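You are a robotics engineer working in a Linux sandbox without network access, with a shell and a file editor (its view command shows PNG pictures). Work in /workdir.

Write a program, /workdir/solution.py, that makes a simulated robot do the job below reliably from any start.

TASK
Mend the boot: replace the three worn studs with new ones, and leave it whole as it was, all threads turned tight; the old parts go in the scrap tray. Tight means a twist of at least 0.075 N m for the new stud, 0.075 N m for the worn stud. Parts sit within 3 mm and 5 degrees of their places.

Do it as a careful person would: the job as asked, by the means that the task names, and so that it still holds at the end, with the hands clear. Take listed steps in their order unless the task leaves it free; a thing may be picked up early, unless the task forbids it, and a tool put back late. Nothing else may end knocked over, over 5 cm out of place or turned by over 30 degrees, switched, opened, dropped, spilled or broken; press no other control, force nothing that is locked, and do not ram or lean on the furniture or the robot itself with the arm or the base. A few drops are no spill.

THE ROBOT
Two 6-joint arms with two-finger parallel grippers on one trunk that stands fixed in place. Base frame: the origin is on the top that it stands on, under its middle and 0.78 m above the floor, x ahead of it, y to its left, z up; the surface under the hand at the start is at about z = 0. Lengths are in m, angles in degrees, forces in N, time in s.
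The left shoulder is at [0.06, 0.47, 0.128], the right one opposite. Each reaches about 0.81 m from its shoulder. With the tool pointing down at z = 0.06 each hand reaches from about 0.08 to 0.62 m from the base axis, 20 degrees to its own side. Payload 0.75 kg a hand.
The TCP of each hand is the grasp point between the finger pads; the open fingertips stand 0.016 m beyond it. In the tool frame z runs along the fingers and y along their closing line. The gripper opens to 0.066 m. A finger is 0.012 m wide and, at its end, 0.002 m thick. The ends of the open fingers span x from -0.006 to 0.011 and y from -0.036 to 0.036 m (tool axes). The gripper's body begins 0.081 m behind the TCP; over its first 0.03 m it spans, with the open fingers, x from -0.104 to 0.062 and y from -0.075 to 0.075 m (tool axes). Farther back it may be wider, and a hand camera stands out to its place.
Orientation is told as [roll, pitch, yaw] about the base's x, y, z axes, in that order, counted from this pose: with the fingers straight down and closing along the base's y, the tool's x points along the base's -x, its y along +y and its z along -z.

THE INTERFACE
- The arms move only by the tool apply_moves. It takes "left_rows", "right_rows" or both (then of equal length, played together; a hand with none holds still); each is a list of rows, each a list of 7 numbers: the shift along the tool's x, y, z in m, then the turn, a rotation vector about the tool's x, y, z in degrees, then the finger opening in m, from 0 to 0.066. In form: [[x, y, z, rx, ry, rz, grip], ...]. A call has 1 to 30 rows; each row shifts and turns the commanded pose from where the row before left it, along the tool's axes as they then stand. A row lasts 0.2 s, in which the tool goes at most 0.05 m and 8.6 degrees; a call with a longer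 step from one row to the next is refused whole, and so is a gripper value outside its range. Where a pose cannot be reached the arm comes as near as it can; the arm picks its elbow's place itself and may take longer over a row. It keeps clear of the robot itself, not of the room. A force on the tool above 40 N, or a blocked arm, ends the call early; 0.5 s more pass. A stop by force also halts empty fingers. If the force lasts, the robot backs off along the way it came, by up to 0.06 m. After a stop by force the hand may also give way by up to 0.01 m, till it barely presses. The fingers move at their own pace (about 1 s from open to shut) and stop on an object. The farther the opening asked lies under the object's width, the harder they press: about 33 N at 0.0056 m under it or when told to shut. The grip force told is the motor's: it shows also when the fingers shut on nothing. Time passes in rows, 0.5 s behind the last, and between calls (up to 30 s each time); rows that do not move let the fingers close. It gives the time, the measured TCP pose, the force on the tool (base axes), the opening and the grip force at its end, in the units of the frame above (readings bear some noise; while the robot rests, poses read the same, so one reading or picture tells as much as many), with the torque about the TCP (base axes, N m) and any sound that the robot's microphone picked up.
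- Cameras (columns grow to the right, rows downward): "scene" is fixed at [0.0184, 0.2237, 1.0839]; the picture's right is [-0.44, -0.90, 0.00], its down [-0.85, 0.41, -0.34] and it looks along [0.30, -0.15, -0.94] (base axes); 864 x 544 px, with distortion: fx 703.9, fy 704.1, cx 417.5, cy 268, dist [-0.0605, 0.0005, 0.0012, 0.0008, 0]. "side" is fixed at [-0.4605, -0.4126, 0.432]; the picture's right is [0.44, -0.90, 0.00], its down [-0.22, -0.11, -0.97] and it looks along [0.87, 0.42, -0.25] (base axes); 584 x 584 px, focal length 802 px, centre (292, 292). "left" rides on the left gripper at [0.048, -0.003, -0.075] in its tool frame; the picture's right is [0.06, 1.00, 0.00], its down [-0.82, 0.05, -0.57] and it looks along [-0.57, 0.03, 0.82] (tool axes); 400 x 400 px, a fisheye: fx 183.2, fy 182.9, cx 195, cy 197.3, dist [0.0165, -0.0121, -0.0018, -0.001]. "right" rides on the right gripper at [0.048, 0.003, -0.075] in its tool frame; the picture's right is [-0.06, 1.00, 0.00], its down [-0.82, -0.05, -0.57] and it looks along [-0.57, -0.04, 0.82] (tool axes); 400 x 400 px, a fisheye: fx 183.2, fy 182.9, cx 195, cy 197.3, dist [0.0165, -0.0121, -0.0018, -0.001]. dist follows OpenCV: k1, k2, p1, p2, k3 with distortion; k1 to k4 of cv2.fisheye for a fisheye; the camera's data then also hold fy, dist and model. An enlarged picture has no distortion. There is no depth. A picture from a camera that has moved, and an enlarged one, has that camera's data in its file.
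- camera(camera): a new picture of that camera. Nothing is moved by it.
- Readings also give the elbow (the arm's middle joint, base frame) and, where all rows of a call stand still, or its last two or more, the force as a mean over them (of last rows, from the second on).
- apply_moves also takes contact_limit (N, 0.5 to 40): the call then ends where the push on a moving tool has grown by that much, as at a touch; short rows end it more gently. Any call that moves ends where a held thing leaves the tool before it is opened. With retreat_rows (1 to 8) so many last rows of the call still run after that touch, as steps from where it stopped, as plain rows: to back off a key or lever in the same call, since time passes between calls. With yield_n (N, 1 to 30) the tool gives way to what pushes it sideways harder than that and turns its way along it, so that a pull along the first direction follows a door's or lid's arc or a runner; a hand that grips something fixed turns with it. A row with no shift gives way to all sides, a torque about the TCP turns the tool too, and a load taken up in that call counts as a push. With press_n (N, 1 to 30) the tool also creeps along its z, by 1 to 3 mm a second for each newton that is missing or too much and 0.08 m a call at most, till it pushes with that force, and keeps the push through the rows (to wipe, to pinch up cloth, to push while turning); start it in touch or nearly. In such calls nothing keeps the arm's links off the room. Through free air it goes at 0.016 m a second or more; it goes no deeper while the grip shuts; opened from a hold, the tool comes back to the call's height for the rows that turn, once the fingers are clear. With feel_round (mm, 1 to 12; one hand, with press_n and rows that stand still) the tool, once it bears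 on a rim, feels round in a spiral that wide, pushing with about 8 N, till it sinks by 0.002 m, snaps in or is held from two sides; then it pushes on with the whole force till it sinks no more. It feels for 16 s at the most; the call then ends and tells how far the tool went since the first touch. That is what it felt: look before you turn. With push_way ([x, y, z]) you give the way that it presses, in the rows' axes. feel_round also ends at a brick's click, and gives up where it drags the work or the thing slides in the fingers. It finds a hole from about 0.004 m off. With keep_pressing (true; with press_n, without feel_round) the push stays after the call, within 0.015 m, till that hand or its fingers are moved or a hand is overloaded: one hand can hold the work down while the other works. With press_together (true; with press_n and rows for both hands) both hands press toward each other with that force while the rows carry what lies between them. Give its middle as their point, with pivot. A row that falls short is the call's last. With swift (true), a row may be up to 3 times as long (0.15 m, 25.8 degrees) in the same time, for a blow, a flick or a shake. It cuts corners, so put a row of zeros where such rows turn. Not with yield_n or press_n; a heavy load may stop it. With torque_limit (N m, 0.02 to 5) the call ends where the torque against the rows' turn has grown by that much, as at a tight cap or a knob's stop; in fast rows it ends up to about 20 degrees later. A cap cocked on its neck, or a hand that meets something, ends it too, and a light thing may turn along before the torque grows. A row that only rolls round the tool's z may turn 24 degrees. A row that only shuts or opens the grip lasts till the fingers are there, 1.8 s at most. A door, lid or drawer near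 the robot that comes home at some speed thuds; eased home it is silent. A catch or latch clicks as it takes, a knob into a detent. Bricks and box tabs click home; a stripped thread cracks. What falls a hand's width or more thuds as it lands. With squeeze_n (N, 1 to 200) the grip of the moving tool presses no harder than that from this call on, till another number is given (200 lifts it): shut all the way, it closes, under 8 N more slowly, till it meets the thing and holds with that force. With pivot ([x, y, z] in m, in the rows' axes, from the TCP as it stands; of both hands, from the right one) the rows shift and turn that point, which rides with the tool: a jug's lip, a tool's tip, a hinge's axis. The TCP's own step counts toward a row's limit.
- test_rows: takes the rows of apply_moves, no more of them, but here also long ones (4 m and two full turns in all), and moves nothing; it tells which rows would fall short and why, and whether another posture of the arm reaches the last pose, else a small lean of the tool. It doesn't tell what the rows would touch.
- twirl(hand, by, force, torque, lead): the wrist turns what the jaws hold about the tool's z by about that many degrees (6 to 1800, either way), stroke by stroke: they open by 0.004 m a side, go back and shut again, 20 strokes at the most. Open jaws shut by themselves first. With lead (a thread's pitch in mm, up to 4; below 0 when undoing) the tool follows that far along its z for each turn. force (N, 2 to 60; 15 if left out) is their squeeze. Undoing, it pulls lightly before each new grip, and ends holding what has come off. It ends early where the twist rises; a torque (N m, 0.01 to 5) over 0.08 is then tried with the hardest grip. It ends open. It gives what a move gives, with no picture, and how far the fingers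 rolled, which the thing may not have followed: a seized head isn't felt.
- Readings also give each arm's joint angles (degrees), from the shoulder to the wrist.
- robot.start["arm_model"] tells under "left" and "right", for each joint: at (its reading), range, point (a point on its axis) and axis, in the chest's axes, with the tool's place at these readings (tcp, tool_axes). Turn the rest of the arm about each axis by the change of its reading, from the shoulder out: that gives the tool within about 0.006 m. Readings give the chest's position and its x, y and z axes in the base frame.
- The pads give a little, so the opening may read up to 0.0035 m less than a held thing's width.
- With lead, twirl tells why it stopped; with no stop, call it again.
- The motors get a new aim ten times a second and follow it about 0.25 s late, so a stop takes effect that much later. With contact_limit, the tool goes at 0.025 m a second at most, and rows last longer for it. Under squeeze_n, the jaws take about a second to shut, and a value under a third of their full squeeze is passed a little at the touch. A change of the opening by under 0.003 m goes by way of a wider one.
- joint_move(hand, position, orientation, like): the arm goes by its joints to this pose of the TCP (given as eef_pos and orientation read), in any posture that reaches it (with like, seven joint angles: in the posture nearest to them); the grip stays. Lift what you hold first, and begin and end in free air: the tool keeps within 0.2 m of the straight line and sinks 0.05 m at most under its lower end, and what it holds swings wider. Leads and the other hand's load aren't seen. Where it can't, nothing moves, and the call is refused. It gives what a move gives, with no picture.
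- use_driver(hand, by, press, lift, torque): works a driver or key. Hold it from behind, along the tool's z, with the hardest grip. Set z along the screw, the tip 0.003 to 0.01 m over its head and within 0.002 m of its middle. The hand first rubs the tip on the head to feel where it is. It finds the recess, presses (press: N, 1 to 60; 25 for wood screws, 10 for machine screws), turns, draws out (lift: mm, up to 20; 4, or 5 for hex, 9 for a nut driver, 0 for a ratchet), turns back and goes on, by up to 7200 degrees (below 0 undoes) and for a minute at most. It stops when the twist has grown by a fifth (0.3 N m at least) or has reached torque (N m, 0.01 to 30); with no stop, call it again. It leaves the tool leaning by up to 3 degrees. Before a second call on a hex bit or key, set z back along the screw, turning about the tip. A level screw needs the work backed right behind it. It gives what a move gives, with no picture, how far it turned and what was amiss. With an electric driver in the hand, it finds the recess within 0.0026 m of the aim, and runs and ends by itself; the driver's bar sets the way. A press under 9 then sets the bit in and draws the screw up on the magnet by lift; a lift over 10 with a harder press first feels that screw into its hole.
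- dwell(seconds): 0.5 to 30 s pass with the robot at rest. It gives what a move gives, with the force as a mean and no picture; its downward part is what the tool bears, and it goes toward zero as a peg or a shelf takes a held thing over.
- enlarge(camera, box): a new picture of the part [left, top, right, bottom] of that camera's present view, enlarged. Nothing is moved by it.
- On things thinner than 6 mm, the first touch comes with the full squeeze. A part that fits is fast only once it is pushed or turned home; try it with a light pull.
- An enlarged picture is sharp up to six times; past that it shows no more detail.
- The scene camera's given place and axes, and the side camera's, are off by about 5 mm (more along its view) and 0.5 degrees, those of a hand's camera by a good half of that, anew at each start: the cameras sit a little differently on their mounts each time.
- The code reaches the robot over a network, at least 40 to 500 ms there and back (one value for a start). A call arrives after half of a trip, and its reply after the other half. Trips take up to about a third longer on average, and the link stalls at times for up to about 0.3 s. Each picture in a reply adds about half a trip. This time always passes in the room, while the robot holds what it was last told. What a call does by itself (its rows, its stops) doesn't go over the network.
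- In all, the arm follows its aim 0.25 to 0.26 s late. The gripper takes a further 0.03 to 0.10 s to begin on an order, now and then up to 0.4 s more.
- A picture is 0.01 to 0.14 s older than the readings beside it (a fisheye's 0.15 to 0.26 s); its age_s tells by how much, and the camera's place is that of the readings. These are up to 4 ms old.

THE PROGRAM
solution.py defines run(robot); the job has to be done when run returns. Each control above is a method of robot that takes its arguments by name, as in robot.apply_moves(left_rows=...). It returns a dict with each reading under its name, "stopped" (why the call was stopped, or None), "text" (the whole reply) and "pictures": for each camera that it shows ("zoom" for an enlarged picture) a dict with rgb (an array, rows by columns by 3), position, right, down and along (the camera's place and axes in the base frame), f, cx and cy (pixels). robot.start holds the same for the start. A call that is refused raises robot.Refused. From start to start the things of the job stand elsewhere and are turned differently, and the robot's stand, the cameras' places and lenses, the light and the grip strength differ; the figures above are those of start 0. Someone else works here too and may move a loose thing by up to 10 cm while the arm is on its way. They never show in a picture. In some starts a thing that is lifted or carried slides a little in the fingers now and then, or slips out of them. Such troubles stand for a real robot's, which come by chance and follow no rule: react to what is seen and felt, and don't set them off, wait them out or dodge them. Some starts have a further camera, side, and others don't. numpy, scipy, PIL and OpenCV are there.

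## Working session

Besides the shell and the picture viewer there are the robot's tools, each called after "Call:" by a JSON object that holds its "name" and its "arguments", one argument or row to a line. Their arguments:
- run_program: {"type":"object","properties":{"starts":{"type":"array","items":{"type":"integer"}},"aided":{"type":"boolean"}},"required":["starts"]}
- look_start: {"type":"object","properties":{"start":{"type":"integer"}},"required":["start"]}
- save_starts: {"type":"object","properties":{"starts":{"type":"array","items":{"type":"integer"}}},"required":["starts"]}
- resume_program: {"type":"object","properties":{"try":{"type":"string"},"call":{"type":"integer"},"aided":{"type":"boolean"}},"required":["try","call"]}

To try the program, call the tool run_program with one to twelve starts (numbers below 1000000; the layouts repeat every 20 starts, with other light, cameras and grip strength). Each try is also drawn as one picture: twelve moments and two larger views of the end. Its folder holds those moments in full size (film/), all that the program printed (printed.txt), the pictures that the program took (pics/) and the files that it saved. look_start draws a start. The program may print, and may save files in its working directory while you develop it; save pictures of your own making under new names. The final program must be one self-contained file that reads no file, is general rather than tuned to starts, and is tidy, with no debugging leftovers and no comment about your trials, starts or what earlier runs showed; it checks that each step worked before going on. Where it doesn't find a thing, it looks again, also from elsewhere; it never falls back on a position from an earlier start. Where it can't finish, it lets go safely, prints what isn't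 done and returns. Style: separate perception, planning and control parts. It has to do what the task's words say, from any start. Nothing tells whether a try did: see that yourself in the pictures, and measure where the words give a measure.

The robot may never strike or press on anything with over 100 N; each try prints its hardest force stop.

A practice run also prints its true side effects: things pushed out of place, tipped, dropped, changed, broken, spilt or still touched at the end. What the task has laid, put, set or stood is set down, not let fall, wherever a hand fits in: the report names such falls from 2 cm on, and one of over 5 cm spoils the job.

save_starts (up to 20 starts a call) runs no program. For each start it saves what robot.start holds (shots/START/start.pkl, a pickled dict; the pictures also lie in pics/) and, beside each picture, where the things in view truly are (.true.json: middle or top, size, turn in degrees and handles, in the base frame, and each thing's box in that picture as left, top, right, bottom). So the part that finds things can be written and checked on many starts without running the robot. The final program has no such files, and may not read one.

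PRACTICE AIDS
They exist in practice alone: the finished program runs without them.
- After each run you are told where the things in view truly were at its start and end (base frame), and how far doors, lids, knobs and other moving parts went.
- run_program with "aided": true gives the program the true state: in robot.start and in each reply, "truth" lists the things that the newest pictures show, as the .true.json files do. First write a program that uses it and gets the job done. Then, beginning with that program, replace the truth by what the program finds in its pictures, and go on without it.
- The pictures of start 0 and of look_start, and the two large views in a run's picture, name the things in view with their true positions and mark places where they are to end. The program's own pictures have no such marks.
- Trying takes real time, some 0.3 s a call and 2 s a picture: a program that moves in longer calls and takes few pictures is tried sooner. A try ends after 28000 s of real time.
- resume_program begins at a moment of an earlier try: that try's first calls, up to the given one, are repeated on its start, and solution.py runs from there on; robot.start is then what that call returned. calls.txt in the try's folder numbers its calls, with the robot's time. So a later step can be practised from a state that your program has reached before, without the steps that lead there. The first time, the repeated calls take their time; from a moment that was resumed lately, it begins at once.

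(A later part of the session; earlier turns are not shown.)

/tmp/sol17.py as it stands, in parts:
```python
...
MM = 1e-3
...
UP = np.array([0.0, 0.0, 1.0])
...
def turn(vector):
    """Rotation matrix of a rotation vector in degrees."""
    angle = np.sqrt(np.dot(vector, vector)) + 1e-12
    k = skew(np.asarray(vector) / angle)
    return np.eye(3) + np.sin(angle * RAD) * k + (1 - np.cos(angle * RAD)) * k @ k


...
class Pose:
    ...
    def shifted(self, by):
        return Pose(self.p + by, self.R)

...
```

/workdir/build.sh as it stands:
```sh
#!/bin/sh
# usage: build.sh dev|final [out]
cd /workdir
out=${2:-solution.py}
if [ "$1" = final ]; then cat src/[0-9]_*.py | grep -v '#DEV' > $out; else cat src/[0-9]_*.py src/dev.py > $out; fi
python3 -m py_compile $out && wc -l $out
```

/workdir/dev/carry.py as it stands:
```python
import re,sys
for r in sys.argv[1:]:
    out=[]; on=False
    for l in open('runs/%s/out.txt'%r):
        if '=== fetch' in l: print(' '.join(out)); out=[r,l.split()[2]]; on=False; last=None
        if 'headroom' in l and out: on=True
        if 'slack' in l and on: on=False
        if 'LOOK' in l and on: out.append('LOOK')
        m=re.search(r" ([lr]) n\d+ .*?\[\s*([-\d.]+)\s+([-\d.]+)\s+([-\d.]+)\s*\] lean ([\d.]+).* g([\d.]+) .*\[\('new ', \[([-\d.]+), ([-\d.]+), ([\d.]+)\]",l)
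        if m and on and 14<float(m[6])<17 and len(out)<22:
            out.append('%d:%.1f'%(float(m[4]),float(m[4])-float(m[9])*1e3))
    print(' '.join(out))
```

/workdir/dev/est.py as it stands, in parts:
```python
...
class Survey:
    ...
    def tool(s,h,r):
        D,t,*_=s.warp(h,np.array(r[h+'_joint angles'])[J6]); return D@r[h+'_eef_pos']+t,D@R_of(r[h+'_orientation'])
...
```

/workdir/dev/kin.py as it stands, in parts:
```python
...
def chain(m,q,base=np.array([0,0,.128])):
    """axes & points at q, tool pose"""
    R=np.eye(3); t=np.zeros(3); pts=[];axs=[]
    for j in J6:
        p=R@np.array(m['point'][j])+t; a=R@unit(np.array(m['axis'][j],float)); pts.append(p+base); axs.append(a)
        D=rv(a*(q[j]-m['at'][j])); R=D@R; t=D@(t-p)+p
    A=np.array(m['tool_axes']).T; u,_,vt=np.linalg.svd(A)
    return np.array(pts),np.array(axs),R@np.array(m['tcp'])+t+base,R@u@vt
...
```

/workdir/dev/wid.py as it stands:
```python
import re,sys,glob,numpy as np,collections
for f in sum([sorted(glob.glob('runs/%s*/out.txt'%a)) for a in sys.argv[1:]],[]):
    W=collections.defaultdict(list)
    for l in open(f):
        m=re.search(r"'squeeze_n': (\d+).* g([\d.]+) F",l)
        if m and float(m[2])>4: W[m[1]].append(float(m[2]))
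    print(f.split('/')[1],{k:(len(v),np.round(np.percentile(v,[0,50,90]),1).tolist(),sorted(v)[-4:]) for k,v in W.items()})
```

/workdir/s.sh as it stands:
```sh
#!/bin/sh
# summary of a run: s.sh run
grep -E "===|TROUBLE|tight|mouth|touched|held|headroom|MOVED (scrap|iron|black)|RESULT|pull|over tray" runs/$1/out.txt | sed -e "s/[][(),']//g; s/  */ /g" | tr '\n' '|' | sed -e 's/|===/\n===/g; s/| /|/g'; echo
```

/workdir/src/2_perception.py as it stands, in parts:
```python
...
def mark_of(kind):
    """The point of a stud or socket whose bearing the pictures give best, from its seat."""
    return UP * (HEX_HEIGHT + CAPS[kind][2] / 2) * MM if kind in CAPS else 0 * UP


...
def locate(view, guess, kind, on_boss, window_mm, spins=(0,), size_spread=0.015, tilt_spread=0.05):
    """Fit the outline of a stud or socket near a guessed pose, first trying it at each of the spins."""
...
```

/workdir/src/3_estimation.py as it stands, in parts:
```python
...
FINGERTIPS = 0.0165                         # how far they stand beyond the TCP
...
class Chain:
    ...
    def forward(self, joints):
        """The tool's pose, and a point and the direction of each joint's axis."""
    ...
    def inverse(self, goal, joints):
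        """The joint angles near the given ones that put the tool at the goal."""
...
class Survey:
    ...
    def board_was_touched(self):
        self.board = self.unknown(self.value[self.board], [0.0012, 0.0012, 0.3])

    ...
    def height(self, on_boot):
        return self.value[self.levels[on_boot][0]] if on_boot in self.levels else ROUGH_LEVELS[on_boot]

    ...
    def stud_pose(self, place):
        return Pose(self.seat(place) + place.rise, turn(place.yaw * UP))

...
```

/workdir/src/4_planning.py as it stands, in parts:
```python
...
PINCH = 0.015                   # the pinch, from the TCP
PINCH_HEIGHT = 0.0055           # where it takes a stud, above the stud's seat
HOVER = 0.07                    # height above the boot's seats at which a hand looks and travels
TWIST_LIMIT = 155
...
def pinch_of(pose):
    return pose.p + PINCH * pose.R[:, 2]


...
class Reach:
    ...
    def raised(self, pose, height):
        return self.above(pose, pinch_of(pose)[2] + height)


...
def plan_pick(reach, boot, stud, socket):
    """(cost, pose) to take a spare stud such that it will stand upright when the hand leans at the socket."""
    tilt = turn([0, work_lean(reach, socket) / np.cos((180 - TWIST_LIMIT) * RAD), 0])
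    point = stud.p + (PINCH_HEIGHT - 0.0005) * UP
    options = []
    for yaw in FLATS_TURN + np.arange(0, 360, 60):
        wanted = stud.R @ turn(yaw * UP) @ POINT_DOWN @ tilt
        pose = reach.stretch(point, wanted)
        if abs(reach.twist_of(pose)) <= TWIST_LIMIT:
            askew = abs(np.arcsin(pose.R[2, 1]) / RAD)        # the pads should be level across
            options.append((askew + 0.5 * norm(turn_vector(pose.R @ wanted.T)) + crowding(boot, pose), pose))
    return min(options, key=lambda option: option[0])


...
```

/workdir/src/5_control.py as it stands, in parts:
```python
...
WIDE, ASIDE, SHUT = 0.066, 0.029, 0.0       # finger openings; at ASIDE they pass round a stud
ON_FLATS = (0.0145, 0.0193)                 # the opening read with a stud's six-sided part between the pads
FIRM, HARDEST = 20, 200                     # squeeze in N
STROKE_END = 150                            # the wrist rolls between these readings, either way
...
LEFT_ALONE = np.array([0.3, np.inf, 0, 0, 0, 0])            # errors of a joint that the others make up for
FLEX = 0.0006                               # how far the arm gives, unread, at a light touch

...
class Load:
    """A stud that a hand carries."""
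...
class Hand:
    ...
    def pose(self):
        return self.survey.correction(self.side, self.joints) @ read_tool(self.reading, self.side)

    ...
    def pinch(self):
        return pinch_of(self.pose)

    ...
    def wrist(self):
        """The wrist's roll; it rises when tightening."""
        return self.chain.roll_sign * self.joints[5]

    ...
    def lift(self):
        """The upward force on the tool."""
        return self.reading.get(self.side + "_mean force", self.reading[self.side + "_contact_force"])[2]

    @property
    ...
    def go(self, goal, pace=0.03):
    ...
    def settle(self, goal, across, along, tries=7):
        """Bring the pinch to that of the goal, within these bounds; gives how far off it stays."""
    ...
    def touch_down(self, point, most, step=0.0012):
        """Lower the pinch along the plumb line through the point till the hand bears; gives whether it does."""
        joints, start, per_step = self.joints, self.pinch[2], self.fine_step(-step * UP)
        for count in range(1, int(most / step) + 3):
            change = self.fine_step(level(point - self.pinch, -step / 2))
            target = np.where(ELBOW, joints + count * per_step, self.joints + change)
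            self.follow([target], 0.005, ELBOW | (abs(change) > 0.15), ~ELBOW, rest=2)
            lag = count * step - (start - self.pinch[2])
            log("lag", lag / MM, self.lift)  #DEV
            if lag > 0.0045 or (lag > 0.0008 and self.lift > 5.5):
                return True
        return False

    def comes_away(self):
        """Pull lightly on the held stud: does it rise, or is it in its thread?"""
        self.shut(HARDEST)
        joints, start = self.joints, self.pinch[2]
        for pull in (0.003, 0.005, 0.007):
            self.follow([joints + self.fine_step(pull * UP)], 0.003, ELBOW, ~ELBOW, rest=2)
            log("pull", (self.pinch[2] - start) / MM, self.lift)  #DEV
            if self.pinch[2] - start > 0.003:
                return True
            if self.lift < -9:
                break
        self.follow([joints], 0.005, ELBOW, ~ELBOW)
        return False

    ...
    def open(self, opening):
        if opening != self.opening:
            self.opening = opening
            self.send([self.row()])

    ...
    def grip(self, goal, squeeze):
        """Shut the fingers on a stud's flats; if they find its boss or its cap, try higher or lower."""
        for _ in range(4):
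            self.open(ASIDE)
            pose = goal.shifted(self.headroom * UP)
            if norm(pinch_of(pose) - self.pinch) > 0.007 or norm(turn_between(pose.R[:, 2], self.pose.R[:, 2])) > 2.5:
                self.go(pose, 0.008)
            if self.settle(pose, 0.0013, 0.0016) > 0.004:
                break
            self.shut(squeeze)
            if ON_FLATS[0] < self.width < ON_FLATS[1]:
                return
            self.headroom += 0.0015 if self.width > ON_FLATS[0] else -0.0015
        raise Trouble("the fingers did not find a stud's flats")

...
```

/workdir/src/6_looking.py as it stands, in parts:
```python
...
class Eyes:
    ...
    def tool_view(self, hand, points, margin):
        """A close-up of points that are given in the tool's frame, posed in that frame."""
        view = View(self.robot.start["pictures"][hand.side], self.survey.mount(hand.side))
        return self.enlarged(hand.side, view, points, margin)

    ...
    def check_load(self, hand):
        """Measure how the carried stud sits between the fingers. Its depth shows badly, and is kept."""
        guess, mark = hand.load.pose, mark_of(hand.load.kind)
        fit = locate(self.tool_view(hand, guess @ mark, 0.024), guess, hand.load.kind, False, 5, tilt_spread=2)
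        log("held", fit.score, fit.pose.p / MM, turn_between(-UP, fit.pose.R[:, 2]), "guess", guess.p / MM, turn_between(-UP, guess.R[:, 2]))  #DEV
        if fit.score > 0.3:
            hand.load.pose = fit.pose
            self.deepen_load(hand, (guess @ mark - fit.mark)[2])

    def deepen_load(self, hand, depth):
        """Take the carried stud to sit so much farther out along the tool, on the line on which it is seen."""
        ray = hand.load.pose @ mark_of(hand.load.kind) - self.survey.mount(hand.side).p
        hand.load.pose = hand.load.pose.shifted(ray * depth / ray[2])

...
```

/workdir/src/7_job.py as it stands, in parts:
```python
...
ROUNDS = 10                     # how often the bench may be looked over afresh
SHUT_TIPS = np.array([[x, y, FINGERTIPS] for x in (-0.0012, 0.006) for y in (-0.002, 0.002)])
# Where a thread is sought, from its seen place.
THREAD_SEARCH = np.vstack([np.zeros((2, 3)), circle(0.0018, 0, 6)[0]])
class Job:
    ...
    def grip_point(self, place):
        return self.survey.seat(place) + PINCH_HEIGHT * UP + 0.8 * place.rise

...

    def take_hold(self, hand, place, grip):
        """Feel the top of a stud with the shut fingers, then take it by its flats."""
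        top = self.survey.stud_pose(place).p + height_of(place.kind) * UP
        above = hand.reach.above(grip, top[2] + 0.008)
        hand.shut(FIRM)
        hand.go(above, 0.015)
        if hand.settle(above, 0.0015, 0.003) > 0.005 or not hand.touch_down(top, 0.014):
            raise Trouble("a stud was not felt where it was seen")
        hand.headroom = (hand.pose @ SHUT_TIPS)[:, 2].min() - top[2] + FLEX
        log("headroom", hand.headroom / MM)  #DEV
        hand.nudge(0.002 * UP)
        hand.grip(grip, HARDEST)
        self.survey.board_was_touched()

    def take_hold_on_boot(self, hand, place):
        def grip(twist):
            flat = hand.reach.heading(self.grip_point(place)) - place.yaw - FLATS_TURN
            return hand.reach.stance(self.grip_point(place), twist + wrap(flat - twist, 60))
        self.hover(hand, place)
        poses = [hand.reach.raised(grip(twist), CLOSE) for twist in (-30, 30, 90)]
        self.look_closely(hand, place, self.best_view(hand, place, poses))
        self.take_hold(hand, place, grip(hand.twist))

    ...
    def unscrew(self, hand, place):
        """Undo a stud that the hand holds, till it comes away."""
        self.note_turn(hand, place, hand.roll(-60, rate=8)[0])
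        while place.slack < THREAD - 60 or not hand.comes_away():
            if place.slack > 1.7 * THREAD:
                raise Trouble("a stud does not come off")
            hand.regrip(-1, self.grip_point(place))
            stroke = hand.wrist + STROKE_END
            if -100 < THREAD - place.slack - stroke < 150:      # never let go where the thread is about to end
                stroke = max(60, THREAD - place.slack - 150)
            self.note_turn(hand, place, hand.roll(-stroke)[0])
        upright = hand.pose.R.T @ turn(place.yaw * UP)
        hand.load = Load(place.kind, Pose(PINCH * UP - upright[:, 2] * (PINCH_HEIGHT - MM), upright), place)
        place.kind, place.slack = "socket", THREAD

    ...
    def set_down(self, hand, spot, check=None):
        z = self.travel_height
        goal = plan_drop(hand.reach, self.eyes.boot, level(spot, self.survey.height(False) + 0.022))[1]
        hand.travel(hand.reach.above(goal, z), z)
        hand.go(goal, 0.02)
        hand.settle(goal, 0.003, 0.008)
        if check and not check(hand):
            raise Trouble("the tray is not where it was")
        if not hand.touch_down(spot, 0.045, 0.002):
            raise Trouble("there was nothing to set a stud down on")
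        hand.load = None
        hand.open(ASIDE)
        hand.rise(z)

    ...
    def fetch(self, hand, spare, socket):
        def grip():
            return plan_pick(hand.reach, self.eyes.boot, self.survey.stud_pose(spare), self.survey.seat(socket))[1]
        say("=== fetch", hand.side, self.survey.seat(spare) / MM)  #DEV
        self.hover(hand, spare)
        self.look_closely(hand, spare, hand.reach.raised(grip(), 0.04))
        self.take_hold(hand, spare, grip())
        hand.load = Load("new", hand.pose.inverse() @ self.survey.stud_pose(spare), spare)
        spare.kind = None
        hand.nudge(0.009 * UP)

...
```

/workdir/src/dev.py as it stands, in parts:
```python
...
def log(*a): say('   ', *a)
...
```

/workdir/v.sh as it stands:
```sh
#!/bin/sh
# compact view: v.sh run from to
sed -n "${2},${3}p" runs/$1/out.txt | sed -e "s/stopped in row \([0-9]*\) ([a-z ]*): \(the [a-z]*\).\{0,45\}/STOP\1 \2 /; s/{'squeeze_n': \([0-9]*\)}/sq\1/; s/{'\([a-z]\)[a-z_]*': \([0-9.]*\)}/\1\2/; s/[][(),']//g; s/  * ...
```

```bash
cd /workdir && python3 - <<'E'
import re
def sub(path, old, new, count=1):
    s=open(path).read()
    assert s.count(old)>=1, (path, old)
    open(path,'w').write(s.replace(old,new,count))
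C='src/5_control.py'
sub(C,'''ON_FLATS = (0.0145, 0.0193)                 # the opening read with a stud's six-sided part between the pads
''','''ON_CAP, ON_FLATS, ON_CORNERS = 0.0145, 0.0170, 0.0193       # the widest openings read on these parts of a stud
''')
sub(C,'''FLEX = 0.0006 ''','''TOUCH = 3.5                                 # the force in N that tells a touch from friction
FLEX = 0.0006 ''')
sub(C,'''        """The upward force on the tool."""
        return self.reading.get(self.side + "_mean force", self.reading[self.side + "_contact_force"])[2]
''','''        """The upward force on the tool, less the elbow's friction, which shows along the line to the wrist."""
        force = np.array(self.reading.get(self.side + "_mean force", self.reading[self.side + "_contact_force"]))
        spoke = self.chain.forward(self.joints)[1][4] - self.chain.shoulder
        return force[2] - spoke[2] * (force[:2] @ spoke[:2]) / (spoke[:2] @ spoke[:2])
''')
sub(C,'''            if lag > 0.0045 or (lag > 0.0008 and self.lift > 5.5):''','''            if lag > 0.008 or (lag > 0.0005 and self.lift > TOUCH):''')
sub(C,'''for count in range(1, int(most / step) + 3):''','''for count in range(1, int((most + 0.005) / step)):''')
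sub(C,'''        for pull in (0.003, 0.005, 0.007):''','''        for pull in (0.004, 0.006, 0.008, 0.010):''')
sub(C,'''            if self.lift < -9:''','''            if self.lift < -TOUCH - 1:''')
sub(C,'''        for _ in range(4):
            self.open(ASIDE)''','''        for widest in (ON_FLATS, ON_FLATS, ON_FLATS, ON_CORNERS, ON_CORNERS):
            self.open(ASIDE)''')
sub(C,'''            if ON_FLATS[0] < self.width < ON_FLATS[1]:
                return
            self.headroom += 0.0015 if self.width > ON_FLATS[0] else -0.0015
''','''            if ON_CAP < self.width < widest:
                return
            self.headroom = self.pinch[2] - pinch_of(goal)[2] + (0.0025 if self.width > ON_CAP else -0.003)
            log("headroom", self.headroom / MM, self.width / MM)  #DEV
''')
P='src/4_planning.py'
sub(P,'''PINCH_HEIGHT = 0.0055           # where it takes a stud, above the stud's seat
''','''PINCH_HEIGHT = 0.006            # where it takes a stud on the boot, above the stud's seat
PICK_HEIGHT = 0.0045            # the same for a stud in the rack
''')
sub(P,'''stud.p + (PINCH_HEIGHT - 0.0005) * UP''','''stud.p + PICK_HEIGHT * UP''')
L='src/6_looking.py'
sub(L,'''        """Measure how the carried stud sits between the fingers. Its depth shows badly, and is kept."""
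        guess, mark = hand.load.pose, mark_of(hand.load.kind)
        fit = locate(self.tool_view(hand, guess @ mark, 0.024), guess, hand.load.kind, False, 5, tilt_spread=2)
''','''        """Measure how the carried stud sits between the fingers."""
        guess, kind = hand.load.pose, hand.load.kind
        fit = locate(self.tool_view(hand, guess @ mark_of(kind), 0.024), guess, kind, False, 5, tilt_spread=2)
''')
sub(L,'''            self.deepen_load(hand, (guess @ mark - fit.mark)[2])
''','')
J='src/7_job.py'
sub(J,'''SHUT_TIPS = np.array([[x, y, FINGERTIPS] for x in (-0.0012, 0.006) for y in (-0.002, 0.002)])
''','')
s=open(J).read()
a=s.index('    def take_hold(self'); b=s.index('    def take_hold_on_boot')
s=s[:a]+'''    def take_hold(self, hand, grip):
        above = hand.reach.raised(grip, 0.010)
        hand.open(ASIDE)
        hand.go(above, 0.015)
        hand.settle(above, 0.002, 0.004)
        hand.headroom = 0.0
        hand.grip(grip, HARDEST)
        self.survey.board_was_touched()

'''+s[b:]
open(J,'w').write(s)
sub(J,'self.take_hold(hand, place, grip(hand.twist))','self.take_hold(hand, grip(hand.twist))')
sub(J,'self.take_hold(hand, spare, grip())','self.take_hold(hand, grip())')
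sub(J,'0.8 * place.rise','0.6 * place.rise')
sub(J,'''        upright = hand.pose.R.T @ turn(place.yaw * UP)
        hand.load = Load(place.kind, Pose(PINCH * UP - upright[:, 2] * (PINCH_HEIGHT - MM), upright), place)
''','''        hand.load = Load(place.kind, hand.pose.inverse() @ self.survey.stud_pose(place).shifted(0.004 * UP), place)
''')
sub(J,'self.survey.height(False) + 0.022','self.survey.height(False) + 0.016')
sub(J,'hand.touch_down(spot, 0.045, 0.002)','hand.touch_down(spot, 0.04, 0.002)')
E
sed -i 's/pull|over tray/pull|over tray|lag/' s.sh; sed -i 's/|lag"/"/' s.sh; sh build.sh dev
```

```text
1838 solution.py
```

Call:
{"name": "run_program", "arguments": {
  "starts": [216,219,210,233],
  "aided": true
}}

```text
start 216: the program ran to its end; ended at 1027 s after 513 calls; force stops 0; side effects: none; picture: runs/022_start216/film.png
truly, at the start (base frame, m): new stud middle [0.405, 0.235, 0.148], turned 180.0 degrees; new stud middle [0.255, 0.29, 0.032], turned 180.0 degrees; new stud middle [0.255, 0.243, 0.032], turned 180.0 degrees; new stud middle [0.35, 0.109, 0.148], turned 180.0 degrees; new stud middle [0.412, 0.049, 0.148], turned 180.0 degrees; new stud middle [0.255, 0.196, 0.032], turned 180.0 degrees; worn stud middle [0.36, 0.235, 0.145], turned 180.0 degrees; worn stud middle [0.414, 0.109, 0.145], turned 180.0 degrees; worn stud middle [0.352, 0.049, 0.145], turned 180.0 degrees; scrap tray top [0.268, 0.01, 0.016], turned 180.0 degrees; black football boot middle [0.383, 0.129, 0.078], turned 180.0 degrees; iron last middle [0.33, 0.13, 0.051], turned 180.0 degrees; loafer middle [0.36, -0.34, 0.042], turned 0.0 degrees; scrap tray middle [0.268, 0.01, 0.023], turned 180.0 degrees; loafer middle [0.36,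 -0.22, 0.042], turned 0.0 degrees; sponge middle [0.29, 0.5, 0.016]
truly, at the end (base frame, m): new stud middle [0.405, 0.234, 0.148], turned -180.0 degrees; new stud middle [0.414, 0.109, 0.148], turned -146.0 degrees; new stud middle [0.36, 0.234, 0.148], turned 117.0 degrees; new stud middle [0.35, 0.108, 0.148], turned -180.0 degrees; new stud middle [0.412, 0.048, 0.148], turned -180.0 degrees; new stud middle [0.352, 0.048, 0.148], turned 101.0 degrees; worn stud middle [0.26, 0.04, 0.026], turned -36.0 degrees; worn stud middle [0.261, 0.01, 0.026], turned 52.0 degrees; worn stud middle [0.271, -0.019, 0.026], turned 113.0 degrees; scrap tray top [0.268, 0.009, 0.016], turned -180.0 degrees; sponge middle [0.29, 0.5, 0.016]; loafer middle [0.36, -0.34, 0.042], turned 0.0 degrees; spray bottle trigger middle [0.616, 0.463, 0.225], turned to -0.0 degrees (shut 0.0, open 20.0); nail brush middle [0.45, 0.5, 0.017], turned 10.0 degrees; loafer middle [0.36, -0.22, 0.042], turned 0.0 degrees; black football boot middle [0.384, 0.129, 0.078], turned -180.0 degrees
truly, parts that move: spray bottle trigger turns from 0 (shut) to 20 (open) degrees: -0 at the start, -0 to -0 on the way, -0 at the end; middle drawer of the bench slides from 0 (shut) to 360 (open) mm: 0 at the start, 0 to 0 on the way, 0 at the end
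The boot is mended.

start 219: the program ran to its end; ended at 997 s after 538 calls; force stops 0; side effects: none; picture: runs/022_start219/film.png
truly, at the start (base frame, m): new stud middle [0.405, 0.185, 0.148], turned 180.0 degrees; new stud middle [0.255, 0.24, 0.032], turned 180.0 degrees; new stud middle [0.255, 0.193, 0.032], turned 180.0 degrees; new stud middle [0.35, 0.059, 0.148], turned 180.0 degrees; new stud middle [0.412, -0.001, 0.148], turned 180.0 degrees; new stud middle [0.255, 0.146, 0.032], turned 180.0 degrees; worn stud middle [0.36, 0.185, 0.145], turned 180.0 degrees; worn stud middle [0.414, 0.059, 0.145], turned 180.0 degrees; worn stud middle [0.352, -0.001, 0.145], turned 180.0 degrees; scrap tray top [0.268, -0.04, 0.016], turned 180.0 degrees; black football boot middle [0.383, 0.079, 0.078], turned 180.0 degrees; loafer middle [0.36, -0.39, 0.042], turned 0.0 degrees; iron last middle [0.33, 0.08, 0.051], turned 180.0 degrees; loafer middle [0.36, -0.27, 0.042], turned 0.0 degrees; sponge middle [0.29, 0.45, 0.016]; scrap tray middle [0.268, -0.04, 0.023], turned 180.0 degrees
truly, at the end (base frame, m): new stud middle [0.405, 0.185, 0.148], turned 180.0 degrees; new stud middle [0.414, 0.059, 0.148], turned -149.0 degrees; new stud middle [0.36, 0.185, 0.148], turned 111.0 degrees; new stud middle [0.35, 0.059, 0.148], turned 180.0 degrees; new stud middle [0.412, -0.001, 0.148], turned 180.0 degrees; new stud middle [0.352, -0.001, 0.148], turned 97.0 degrees; worn stud middle [0.256, -0.007, 0.024], turned -31.0 degrees; worn stud middle [0.26, -0.038, 0.026], turned 111.0 degrees; worn stud middle [0.27, -0.071, 0.026], turned 51.0 degrees; scrap tray top [0.268, -0.041, 0.016], turned 180.0 degrees; loafer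 middle [0.36, -0.39, 0.042], turned 0.0 degrees; sponge middle [0.29, 0.45, 0.016]; spray bottle trigger middle [0.616, 0.413, 0.225], turned to -0.0 degrees (shut 0.0, open 20.0); nail brush middle [0.45, 0.45, 0.017], turned 10.0 degrees; loafer middle [0.36, -0.27, 0.042], turned 0.0 degrees; microfibre cloth middle [0.37, 0.72, 0.006]
truly, parts that move: spray bottle trigger turns from 0 (shut) to 20 (open) degrees: -0 at the start, -0 to -0 on the way, -0 at the end; middle drawer of the bench slides from 0 (shut) to 360 (open) mm: 0 at the start, 0 to 0 on the way, 0 at the end
The boot is mended.

start 210: the program ran to its end; ended at 1016 s after 533 calls; force stops 0; side effects: none; picture: runs/022_start210/film.png
truly, at the start (base frame, m): new stud middle [0.405, 0.085, 0.148], turned 180.0 degrees; new stud middle [0.255, 0.14, 0.032], turned 180.0 degrees; new stud middle [0.255, 0.093, 0.032], turned 180.0 degrees; new stud middle [0.35, -0.041, 0.148], turned 180.0 degrees; new stud middle [0.412, -0.101, 0.148], turned 180.0 degrees; new stud middle [0.255, 0.046, 0.032], turned 180.0 degrees; worn stud middle [0.36, 0.085, 0.145], turned 180.0 degrees; worn stud middle [0.414, -0.041, 0.145], turned 180.0 degrees; worn stud middle [0.352, -0.101, 0.145], turned 180.0 degrees; scrap tray top [0.268, -0.14, 0.016], turned 180.0 degrees; black football boot middle [0.383, -0.021, 0.078], turned 180.0 degrees; scrap tray middle [0.268, -0.14, 0.023], turned 180.0 degrees; iron last middle [0.33, -0.02, 0.051], turned 180.0 degrees; sponge middle [0.29, 0.35, 0.016]; loafer middle [0.36, -0.37, 0.042], turned 0.0 degrees; spray bottle trigger middle [0.616, 0.312, 0.225], turned to -0.0 degrees (shut 0.0, open 20.0)
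truly, at the end (base frame, m): new stud middle [0.405, 0.085, 0.148], turned 180.0 degrees; new stud middle [0.36, 0.085, 0.148], turned -152.0 degrees; new stud middle [0.414, -0.041, 0.148], turned -155.0 degrees; new stud middle [0.35, -0.041, 0.148], turned 180.0 degrees; new stud middle [0.412, -0.101, 0.148], turned 180.0 degrees; new stud middle [0.352, -0.101, 0.148], turned -154.0 degrees; worn stud middle [0.283, -0.147, 0.024], turned 45.0 degrees; worn stud middle [0.25, -0.116, 0.024], turned -138.0 degrees; worn stud middle [0.256, -0.165, 0.026], turned -63.0 degrees; scrap tray top [0.268, -0.14, 0.016], turned 180.0 degrees; loafer middle [0.36, -0.49, 0.042], turned 0.0 degrees; loafer middle [0.36, -0.37, 0.042], turned 0.0 degrees; sponge middle [0.29, 0.35, 0.016]; nail brush middle [0.45, 0.35, 0.017], turned 10.0 degrees; microfibre cloth middle [0.37, 0.62, 0.006]; spray bottle trigger middle [0.616, 0.312, 0.225], turned to -0.0 degrees (shut 0.0, open 20.0)
truly, parts that move: spray bottle trigger turns from 0 (shut) to 20 (open) degrees: -0 at the start, -0 to -0 on the way, -0 at the end; middle drawer of the bench slides from 0 (shut) to 360 (open) mm: 0 at the start, 0 to 0 on the way, 0 at the end
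The boot is mended.

start 233: the program ran to its end; ended at 1084 s after 590 calls; force stops 1, the hardest at 40 N; side effects: none; picture: runs/022_start233/film.png
truly, at the start (base frame, m): new stud middle [0.405, 0.035, 0.148], turned 180.0 degrees; new stud middle [0.255, 0.09, 0.032], turned 180.0 degrees; new stud middle [0.255, 0.043, 0.032], turned 180.0 degrees; new stud middle [0.35, -0.091, 0.148], turned 180.0 degrees; new stud middle [0.412, -0.151, 0.148], turned 180.0 degrees; new stud middle [0.255, -0.004, 0.032], turned 180.0 degrees; worn stud middle [0.36, 0.035, 0.145], turned 180.0 degrees; worn stud middle [0.414, -0.091, 0.145], turned 180.0 degrees; worn stud middle [0.352, -0.151, 0.145], turned 180.0 degrees; scrap tray top [0.268, -0.19, 0.016], turned 180.0 degrees; black football boot middle [0.383, -0.071, 0.078], turned 180.0 degrees; scrap tray middle [0.268, -0.19, 0.023], turned 180.0 degrees; iron last middle [0.33, -0.07, 0.051], turned 180.0 degrees; loafer middle [0.36, -0.42, 0.042], turned 0.0 degrees; sponge middle [0.29, 0.3, 0.016]; spray bottle trigger middle [0.616, 0.262, 0.225], turned to -0.0 degrees (shut 0.0, open 20.0)
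truly, at the end (base frame, m): new stud middle [0.406, 0.036, 0.148], turned -180.0 degrees; new stud middle [0.361, 0.036, 0.148], turned 129.0 degrees; new stud middle [0.354, -0.15, 0.148], turned -96.0 degrees; new stud middle [0.352, -0.09, 0.148], turned -180.0 degrees; new stud middle [0.414, -0.15, 0.148], turned -180.0 degrees; new stud middle [0.416, -0.09, 0.148], turned -157.0 degrees; worn stud middle [0.264, -0.156, 0.024], turned 29.0 degrees; worn stud middle [0.259, -0.191, 0.026], turned -65.0 degrees; worn stud middle [0.262, -0.235, 0.024], turned 0.0 degrees; scrap tray top [0.27, -0.189, 0.016], turned -180.0 degrees; loafer middle [0.36, -0.42, 0.042], turned 0.0 degrees; loafer middle [0.36, -0.54, 0.042], turned 0.0 degrees; microfibre cloth middle [0.37, 0.57, 0.006]; sponge middle [0.29, 0.3, 0.016]; nail brush middle [0.45, 0.3, 0.017], turned 10.0 degrees; spray bottle trigger middle [0.616, 0.262, 0.225], turned to -0.0 degrees (shut 0.0, open 20.0)
truly, parts that move: spray bottle trigger turns from 0 (shut) to 20 (open) degrees: -0 at the start, -0 to -0 on the way, -0 at the end; middle drawer of the bench slides from 0 (shut) to 360 (open) mm: 0 at the start, 0 to 0 on the way, 0 at the end
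Looking over the bench again: the left hand met something
The boot is mended.
```

```bash
cd /workdir; for s in 216 219 210 233; do echo "## $s"; sh s.sh 022_start$s | sed -e 's/guess[^|]*|/|/g'; done; python3 dev/wid.py 022; python3 dev/carry.py 022_start216 022_start219 022_start210 022_start233
```

```text
## 216
=== take out left 365. 241.3 122.9|pull 4.48 0.826
=== scrap left|over tray 0.765
=== fetch left 258.6 244.5 21.7
=== put in left 360.5 235. 139.1|held 0.557 -0.3 0.1 20.6 0.2 1.2 -0. |held 0.555 -0.3 0. 20.8 0.6 1.2 -0. |touched -0.1 -0.1 -0.3|at mouth -0.2 0.1 -0.6 -0.4 -0.7 0. |pull -0.00346 2.36|pull 0.1 0.44|pull 0.109 -1.39|pull 0.213 -0.0541|tight True 9.3
=== take out left 415.2 108.1 138. |pull 6.84 0.0678
=== scrap left|over tray 0.702
=== fetch left 253.7 291.2 23.1
=== put in left 412.5 110.3 139. |held 0.544 0.4 0.1 19.8 0.2 -0.4 0. |held 0.586 0.5 0. 19.9 0.4 0.2 -0. |touched 0.2 0.5 -0.4|at mouth 0.2 0.6 -0.6 -0. -0.4 0. |pull 0.111 0.893|pull 0.12 1.64|pull 0.231 -3.14|pull 0.232 -1.28|tight True 13.3
=== take out left 349.9 50.3 138.9|pull 1.92 2.45|pull 8.15 0.364
=== scrap left|over tray 0.685
=== fetch left 252.6 197.9 24.3
=== put in left 350.8 49.8 139. |held 0.553 -0.2 0.1 21. 0.1 1.1 -0. |held 0.547 -0.2 0. 21.1 0.5 2. -0. |touched -0.2 0.8 -1.2|at mouth -0.2 0.4 -0.6 0.2 0.2 -0. |pull 0.0956 0.764|pull 0.206 0.724|pull 0.213 0.938|pull 0.31 3.08|tight True 10.5|RESULT |
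## 219
=== take out left 359.4 198.3 118.8|pull 3.32 0.414
=== scrap left|over tray 0.648
=== fetch left 250.9 193.8 23.2
=== put in left 355.7 185.6 134.4|held 0.587 -0.2 0.3 19.5 -0.3 0.4 0. |held 0.551 -0.5 0.3 20.1 0.2 0.4 -0. |touched -0.7 0.4 -0.2|at mouth -0.8 0.7 -0.6 -0.2 0. 0. |pull 0.0969 -0.209|pull 0.107 -1.28|pull 0.103 0.085|pull -0.202 0.478|tight True 11.8
=== take out left 409.5 58.8 133.6|pull 2.69 -0.751|pull 4.38 0.172
=== scrap left|over tray 0.702
=== fetch left 253.8 237.8 21.2
=== put in left 410.2 55.8 136. |held 0.565 -0.7 0.3 18.6 0.3 -1.4 0. |held 0.618 -0.6 0.3 18.5 -0.2 -0.9 0. |touched -0.2 -0. -0.1|at mouth -0.3 0.3 -0.6 -0.7 -0.5 0. |pull 0.118 3.59|pull 0.0061 6.44|pull 0.215 1.07|pull 0.13 6.48|tight True 15.8
=== take out left 348.5 -4.4 136.5|pull -0.403 4.83|pull 4.07 0.189
=== scrap left|over tray 0.64
=== fetch left 251.8 144.1 22.4
=== put in left 348.7 -4. 137.7|held 0.542 -1.5 0.1 20.9 0.9 -4.2 0. |held 0.559 -2.1 0.3 21.7 0.9 -4.2 0. |held 0.502 -2.2 0.3 22.4 -0.1 -3.3 0. |touched 0. 0.6 -2.2|at mouth 0.2 -0.2 -0.5 -2. -1.4 0. |pull -0.00389 3.32|pull 0.0846 -0.985|pull 0.106 3.66|pull 0.199 5.91|tight True 11.2|RESULT |
## 210
=== take out right 337.2 -100.1 113.1|pull 3.68 0.119
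=== scrap right|over tray 0.677
=== fetch right 254.9 43.1 20.3
=== put in right 353.7 -105.5 136.8|held 0.577 0.2 -0.1 17.7 0.7 1. -0. |held 0.537 0.2 -0.1 18. 0.1 1.4 -0. |touched -0.3 -0.2 0. |at mouth -0.6 -0.4 -0.6 0.4 -0.1 0. |pull -0.00303 -1.34|pull 0.0392 -1.94|pull 0.0393 -3.07|pull 0.146 -1.69|tight True 9.4
=== take out right 416.9 -44.6 137.2|pull 8.83 -0.0573
=== scrap right|over tray 0.704
=== fetch right 253. 91. 24.3
=== put in right 412.4 -44.5 139.1|held 0.532 0.3 0.2 19.2 -2.9 -6. 0. |held 0.574 -0.3 0.3 20. -2.4 -4.8 0. |touched -0.2 -0.9 -1.5|at mouth 0.2 -0.8 -0.6 -0.1 0.3 0. |pull 0.107 0.00526|pull 0.108 2.11|pull 0.203 0.207|pull 0.305 1.36|tight True 11.4
=== take out left 359.4 81.7 138.6|pull 5.64 -0.328
=== scrap left|over tray 0.643
=== fetch left 251. 141. 22.2
=== put in left 355.3 87.5 137.2|held 0.602 1. 0.1 22.5 -0.2 1.3 0. |held 0.571 -0. 0.4 24.3 -0.4 1.3 0. |touched -0.1 0.1 -2. |at mouth 0.1 -0.7 -0.6 0.3 0.3 -0. |pull 0.118 -2.14|pull 0.132 1.38|pull 0.232 3.58|pull 0.359 0.714|tight True 13.6|RESULT |
## 233
=== take out right 352.1 -150.4 131. |pull 4.58 0.65
=== scrap right|over tray 0.694
=== fetch right 247.9 43.3 25. 
=== put in right 344.1 -149.8 138.9|held 0.598 -0.5 -0.5 19. 0.4 0.8 -0. |held 0.612 -0.6 -0.4 19.2 -0.3 0.9 0. |touched -0.6 -0.2 -0.3|at mouth -0.7 -0.2 -0.6 0.1 -0.3 0. |pull 0.102 -1.66|pull 0.123 -1.48|pull 0.177 0.912|pull 0.488 -2.63|tight True 11.1
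=== take out right 407.4 -89.3 137.5|pull 4.64 0.249
=== scrap right|over tray 0.691
=== fetch right 253.1 -2.4 21.9
=== put in right 411.5 -89.9 138.2|held 0.588 -0.3 -0.4 20.3 0.5 -0.1 0. |held 0.57 -1.3 -0.5 22.1 0.4 1.5 -0. |touched -0.2 -0. -1.9|at mouth 0.6 0.2 -0.6 0.4 -0.4 0. |pull 0.0492 3.49|pull 0.0707 7.35|pull 0.0942 3.27|pull 0.0675 1.43|tight True 15.2
=== take out left 357.1 36.2 138.2|pull 2.01 -0.346|pull 4.49 -0.395
=== scrap left|over tray 0.558
=== fetch left 258.5 87.9 23.7
=== put in left 359.4 30.9 141.9|held 0.596 -0.5 0.1 20.6 0.4 0.5 -0. |held 0.539 -1.1 0.2 21.8 0.1 2.2 -0. |held 0.568 -0.7 0.2 21.3 0.2 4.1 -0. |TROUBLE the left hand met something
=== put in left 359.2 33.1 141.7|held 0.559 -1.2 0.2 21.3 -0.3 4.9 0. |held 0.55 -1.2 0.2 21.4 -0. 6. 0. |touched 0.4 0.3 -0.8|at mouth 0.3 0.2 -0.6 -0.4 0.3 0. |pull -0.00701 1.91|pull -0.000247 4.89|pull 0.191 0.0313|MOVED black football boot 3. 0. 0. 180 #528|pull 0.095 3.15|tight True 17.2|RESULT |
022_start210 {'200': (15, [15.2, 15.6, 15.8], [15.8, 15.8, 15.8, 15.9]), '20': (46, [15.5, 15.8, 16.1], [16.1, 16.1, 16.2, 16.4])}
022_start216 {'200': (15, [15.4, 15.6, 15.7], [15.6, 15.7, 15.7, 15.7]), '20': (46, [15.3, 15.7, 15.9], [15.9, 15.9, 16.0, 16.0])}
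022_start219 {'200': (15, [15.2, 15.5, 15.7], [15.6, 15.6, 15.7, 15.9]), '20': (46, [15.4, 15.8, 16.0], [16.0, 16.1, 16.2, 16.2])}
022_start233 {'200': (15, [15.3, 15.5, 15.8], [15.7, 15.7, 15.8, 16.2]), '20': (47, [15.5, 15.8, 15.9], [16.0, 16.0, 16.0, 16.1])}

022_start216 left
022_start216 left
022_start216 left

022_start219 left
022_start219 left
022_start219 left

022_start210 right
022_start210 right
022_start210 left

022_start233 right
022_start233 right
022_start233 left
```

```bash
cd /workdir && n=$(grep -n TROUBLE runs/022_start233/out.txt | head -1 | cut -d: -f1); sh v.sh 022_start233 $((n-14)) $((n+8)); grep -i -A3 "stop" runs/022_start233/calls.txt | grep -v torque | head -10
```

```text
 LOOK left vis 3 3nZ:0.0/-0.3 own 0. 0.1 -0.1 0.1 0. 0. lev 141.8 25.7 brd 0.7 -0.8 0.2
 held 0.568 -0.7 0.2 21.3 0.2 4.1 -0. guess -1.1 0.2 21.8 0.1 2.2 -0. 
 #485 t882 l n6 358.5 28.8 165.5 L4.0 w-92 el37 g15.5 F 2.7 -5.8 2.1 Tz 0.01 new 0.359 0.033 0.166 160.0 2 
 aim 0.06 0.36 -1.57 0.0 0.94 0.0 1 1 -1 -1 1 0
 #486 t884 l n5 359.1 30.6 158.9 L4.4 w-93 el39 g15.5 F 3.6 -6.4 1.9 Tz -0.02 new 0.359 0.035 0.16 161.0 2 
 aim 0.02 0.01 -0.21 0.19 0.18 0.11 0 0 1 -1 -1 0
 settle 1 0.3 -0.3 -1.9 0.479
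 #487 t886 l n6 359.1 30.4 157.6 L4.4 w-93 el39 g15.5 F 3.3 -3.4 1.1 Tz -0.01 new 0.359 0.035 0.159 161.0 2 
 aim 0.02 -0.09 0.07 0.06 0.0 0.0 0 0 1 0 -1 0
 lag -0.0958 -0.71
 #488 t887 l n6 359.8 30.8 159.7 L4.5 w-93 el38 g15.5 F 3.2 -5.8 2.5 Tz -0.00 new 0.36 0.035 0.16 161.0 2 
 aim 0.02 -0.09 -0.57 -0.14 0.2 0.0 0 0 1 0 0 0
 lag 3.14 0.0656
 #489 t889 l n6 358.8 31.6 152.7 L4.4 w-93 el40 g15.5 F 2.9 -5.5 0.2 Tz -0.01 STOP3 the force 359 0.036 0.154 161.0 0 
TROUBLE the left hand met something
 #490 t891 l n9 358.4 30.9 210.7 L8.3 w-93 el42 g15.5 F -2.7 5.3 -3.4 Tz 0.00 new 0.359 0.036 0.212 161.0 8 
 aim 0.06 0.11 -0.03 -0.19 0.09 -0.2 1 -1 1 -1 -1 0
 #491 t894 l n9 357.8 30.3 272.3 L17.5 w-93 el42 g15.5 F 0.1 -0.3 0.1 Tz 0.00 new 0.359 0.036 0.273 162.0 18 
 aim 0.14 -0.05 -0.25 0.06 -0.01 -0.01 1 -1 -1 -1 -1 0
 #492 t895 l n5 357.9 31. 273.1 L17.6 w3 el42 g15.5 F 3. -5.2 4.4 Tz -0.01 new 0.359 0.035 0.275 65.0 14 
 #493 t900 l n21 299.2 474.4 314.7 L1.1 w5 el90 g15.5 F -2.8 -0.2 -1.9 Tz -0.01 new 0.301 0.48 0.315 121.0 4 
 aim -2.09 -0.38 0.55 1.04 -0.44 -1.64 -1 -1 -1 -1 1 0
 MOVED new stud 301. 480. 315. 121 4 #494
```

```bash
cd /workdir && n=$(grep -n "MOVED black" runs/022_start233/out.txt | head -1 | cut -d: -f1); sh v.sh 022_start233 $((n-36)) $((n+8)) | cut -c1-150
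```

```text
 lag -2.24 -2.19
 #516 t936 l n6 359.2 31.2 154.6 L5.8 w-93 el41 g15.5 F 1. -3.5 0.6 Tz 0.03 new 0.359 0.036 0.155 160.0 0 
 aim -0.09 -0.28 0.33 0.1 0.07 0.0 0 0 -1 0 -1 0
 lag -0.743 0.0986
 #517 t938 l n6 359.2 31.3 153.8 L5.8 w-93 el41 g15.5 F 4.6 -8.6 3.5 Tz -0.01 new 0.359 0.036 0.154 160.0 0 
 aim -0.09 -0.38 0.4 0.1 -0.18 0.0 0 0 -1 0 0 0
 lag -0.352 -1.11
 #518 t940 l n6 359.4 31.6 153.4 L5.8 w-93 el41 g15.5 F 4.3 -9.9 4.7 Tz -0.03 new 0.359 0.036 0.154 160.0 0 
 aim -0.09 -0.48 0.57 0.1 -0.48 0.0 0 0 -1 0 0 0
 lag 0.413 0.316
 #519 t942 l n6 359.2 31.4 153.3 L5.7 w-93 el41 g15.5 F 5.2 -10.4 6.1 Tz -0.01 new 0.359 0.036 0.154 160.0 0 
 aim -0.09 -0.58 0.43 -0.07 -0.58 0.0 0 0 -1 1 0 0
 lag 1.52 0.745
 #520 t944 l n6 358.9 32. 153.7 L5.6 w-93 el42 g15.5 F -2.6 5.7 -3.1 Tz 0.03 new 0.359 0.037 0.154 160.0 0 
 aim -0.19 -0.78 0.5 0.08 -0.68 -0.2 0 0 -1 0 0 0
 lag 3.09 -0.49
 #521 t946 l n6 359.4 31.4 153.5 L5.5 w-93 el42 g15.5 F 0.3 -3.2 3.9 Tz -0.02 new 0.359 0.036 0.154 160.0 1 
 aim -0.19 -0.78 0.36 0.18 -0.03 0.0 0 0 -1 0 -1 0
 lag 4.08 2.66
 #522 t948 l n6 359.4 31.5 153.3 L5.5 w-93 el42 g15.5 F 2.3 -6.6 8.3 Tz 0.00 new 0.359 0.036 0.154 160.0 1 
 aim -0.19 -0.98 0.43 -0.16 -0.21 0.0 0 0 -1 1 0 0
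 lag 5.17 5.13
 touched 0.4 0.3 -0.8
 at mouth 0.3 0.2 -0.6 -0.4 0.3 0. 
 #523 t951 l n12 360.3 32.7 153. L5.3 w-3 el42 g16.2 F 0.6 -3.2 6.2 Tz 0.03 new 0.36 0.036 0.153 70.0 0 
 slack 2.07e+03
 #524 t952 l n1 sq200 360.3 32.7 153. L5.3 w-3 el42 g16.2 F 0. 0. 3.5 Tz 0.07 new 0.36 0.036 0.153 70.0 0 
 #525 t954 l n8 360.4 32.7 153. L5.3 w-3 el42 g16.2 F -4.1 7.2 -0.5 Tz -0.02 new 0.36 0.036 0.153 69.0 0 
 aim -0.49 -0.58 0.78 0.15 0.49 -0.1 0 0 -1 0 0 0
 pull -0.00701 1.91
 #526 t956 l n7 360.3 32.6 153. L5.2 w-3 el42 g16.2 F 0.1 -1.3 5.1 Tz -0.02 new 0.36 0.036 0.153 70.0 0 
 aim -0.49 -0.68 1.16 0.25 0.49 -0.1 0 0 -1 0 0 0
 pull -0.000247 4.89
 #527 t958 l n7 360.6 32.4 153.2 L5.1 w-3 el41 g16.2 F -9.6 17.3 -8.6 Tz -0.01 new 0.36 0.036 0.153 70.0 0 
 aim -0.59 -0.28 0.95 0.25 0.89 -0.1 0 0 -1 0 0 0
 pull 0.191 0.0313
 MOVED black football boot 3. 0. 0. 180 #528
 #528 t960 l n7 362.5 31.7 153.1 L5.2 w-3 el40 g16.2 F -0.7 0.8 3.9 Tz -0.02 new 0.362 0.035 0.153 70.0 0 
 aim -0.69 0.02 0.74 0.25 0.89 0.0 0 0 -1 0 0 0
 pull 0.095 3.15
 #529 t962 l n6 362.6 31.6 153.1 L5.2 w-3 el41 g16.2 F -0.3 1.5 -2.5 Tz -0.02 new 0.362 0.035 0.153 70.0 0 
 aim -0.69 -0.58 -0.1 0.15 -0.11 0.0 0 0 1 0 0 0
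 #530 t963 l n1 360.8 30.2 153.7 L5.2 w-3 el41 g28.8 F -3.1 7.6 -3.9 Tz 0.00 
 #531 t965 l n6 360.4 30.2 152.2 L5.1 w-122 el42 g28.8 F -0.5 2.3 -0.6 Tz -0.02 
 #532 t966 l n5 364.1 33.5 153.8 L0.6 w-122 el43 g28.8 F 0.2 -0.2 -0.9 Tz 0.04 
```

```bash
cd /workdir && for s in 216 219 210 233; do awk '/lag/{s=s sprintf("%.1f/%.1f ",$2,$3)} /touched|===/{if(s!="")print s; s=""}' runs/022_start$s/out.txt; done
```

```text
-1.1/-1.6 0.9/-0.2 1.4/-0.2 1.5/-0.9 0.8/-0.3 0.5/-0.5 2.3/0.2 0.6/-0.6 0.8/-0.7 1.2/-0.4 2.0/1.7 3.9/3.1 5.9/5.0 
-0.7/-0.7 -0.2/-1.0 -0.6/-1.9 0.6/-0.6 1.7/-1.7 2.9/-1.3 4.1/0.9 5.3/3.7 
-0.0/-0.9 0.1/-0.8 -1.4/-1.5 0.8/-0.4 -0.1/-0.7 0.6/-1.0 0.8/-1.0 1.0/-0.6 1.2/0.8 3.1/3.8 
-2.6/-3.6 -0.6/1.5 -0.2/3.0 1.0/0.1 2.2/-0.1 3.3/4.0 
1.8/-0.4 3.3/0.3 1.2/-0.7 0.7/-0.7 2.6/0.2 2.4/0.0 1.3/-0.6 2.5/-0.2 0.4/-0.7 2.2/-0.0 2.9/1.9 4.8/5.2 
2.5/-0.9 2.4/-1.0 3.6/-0.6 2.4/-2.1 3.6/1.6 4.8/2.8 5.9/4.7 
-0.0/-0.9 1.2/-0.7 1.4/-0.7 1.8/-0.5 1.5/-0.7 2.3/-0.2 0.9/-1.0 1.6/-0.7 0.4/-1.0 0.5/-0.2 2.5/-0.1 2.8/0.4 4.7/4.3 
-0.8/-0.7 -1.0/1.9 0.2/3.2 1.4/5.5 
1.0/-0.3 -1.7/-1.8 0.5/0.0 1.2/-0.9 -0.7/-1.4 1.4/0.1 1.7/-0.5 2.7/-0.1 4.0/-0.1 3.5/2.5 5.5/3.6 
1.4/-0.2 2.1/-0.2 0.5/-2.9 1.5/1.1 2.7/0.2 4.6/-0.0 5.4/0.8 6.3/0.2 7.5/3.2 8.7/5.5 
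2.3/0.3 0.5/0.1 2.6/0.3 2.6/0.4 2.5/0.1 0.1/-0.5 2.5/0.7 0.9/-0.3 2.6/0.4 3.8/0.0 3.8/2.8 5.8/4.4 
1.3/0.2 1.5/-0.7 -0.9/-1.4 0.5/0.7 0.7/1.3 1.8/2.7 3.0/-0.3 4.2/-0.7 5.4/-1.2 6.6/-1.8 3.1/0.6 -0.8/-0.9 0.5/0.3 1.6/0.2 2.6/0.2 1.3/-0.3 2.5/3.6 
0.5/-2.2 1.8/-1.7 2.1/-1.3 1.9/-1.5 2.5/-1.7 1.7/-0.8 3.0/-1.3 3.6/-0.6 2.6/-0.8 2.5/-1.7 4.5/-0.5 6.3/3.0 8.2/7.3 
0.4/-1.1 1.8/0.4 2.7/0.1 1.2/-2.7 2.4/0.1 3.6/1.5 4.8/4.2 
-0.2/-0.9 0.8/-0.9 1.2/-0.6 -0.5/-1.9 1.2/-1.5 0.1/-1.1 0.8/-1.2 0.3/-1.9 0.6/-1.4 1.3/-1.5 1.8/0.2 3.9/4.1 
0.3/0.5 0.8/0.8 1.9/0.8 -0.1/0.8 1.1/0.9 2.2/4.2 
-4.8/-1.4 -9.7/-2.8 -4.2/-1.6 -6.5/-1.7 -4.8/-1.7 -2.8/0.3 2.3/-0.1 1.8/0.1 3.1/0.1 5.0/3.7 
2.0/-0.1 -0.1/-0.8 -1.3/-0.8 -1.4/-2.3 1.1/0.6 1.0/1.8 2.2/0.5 3.3/2.7 4.5/5.8 
1.6/-0.5 0.3/-1.6 0.6/-1.7 -0.5/-1.3 0.1/-1.6 0.1/-2.1 0.0/-2.4 -0.2/-1.9 1.7/2.3 3.6/3.1 5.6/6.3 
1.1/-1.2 1.9/-0.1 1.2/-0.8 1.5/2.0 2.7/4.2 
-0.4/-3.4 -0.3/-2.9 0.8/-2.4 0.6/-3.1 0.0/-2.4 1.3/-1.4 1.4/-0.3 3.4/5.1 
1.2/-0.4 0.6/-1.0 0.2/-1.5 1.4/0.7 2.6/-0.6 3.8/2.2 5.0/2.9 6.2/-0.7 7.4/2.1 8.5/3.7 
2.6/0.3 1.7/0.4 4.9/0.9 3.5/0.9 4.1/0.9 3.8/1.2 4.9/1.0 5.5/2.8 7.4/4.0 
1.9/-0.2 3.0/-0.1 4.2/1.0 5.0/0.5 2.8/-0.2 2.3/-1.6 4.4/-1.0 4.9/3.3 6.0/2.6 7.3/2.6 -0.1/-0.7 3.1/0.1 
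-2.2/-2.2 -0.7/0.1 -0.4/-1.1 0.4/0.3 1.5/0.7 3.1/-0.5 4.1/2.7 5.2/5.1 
```

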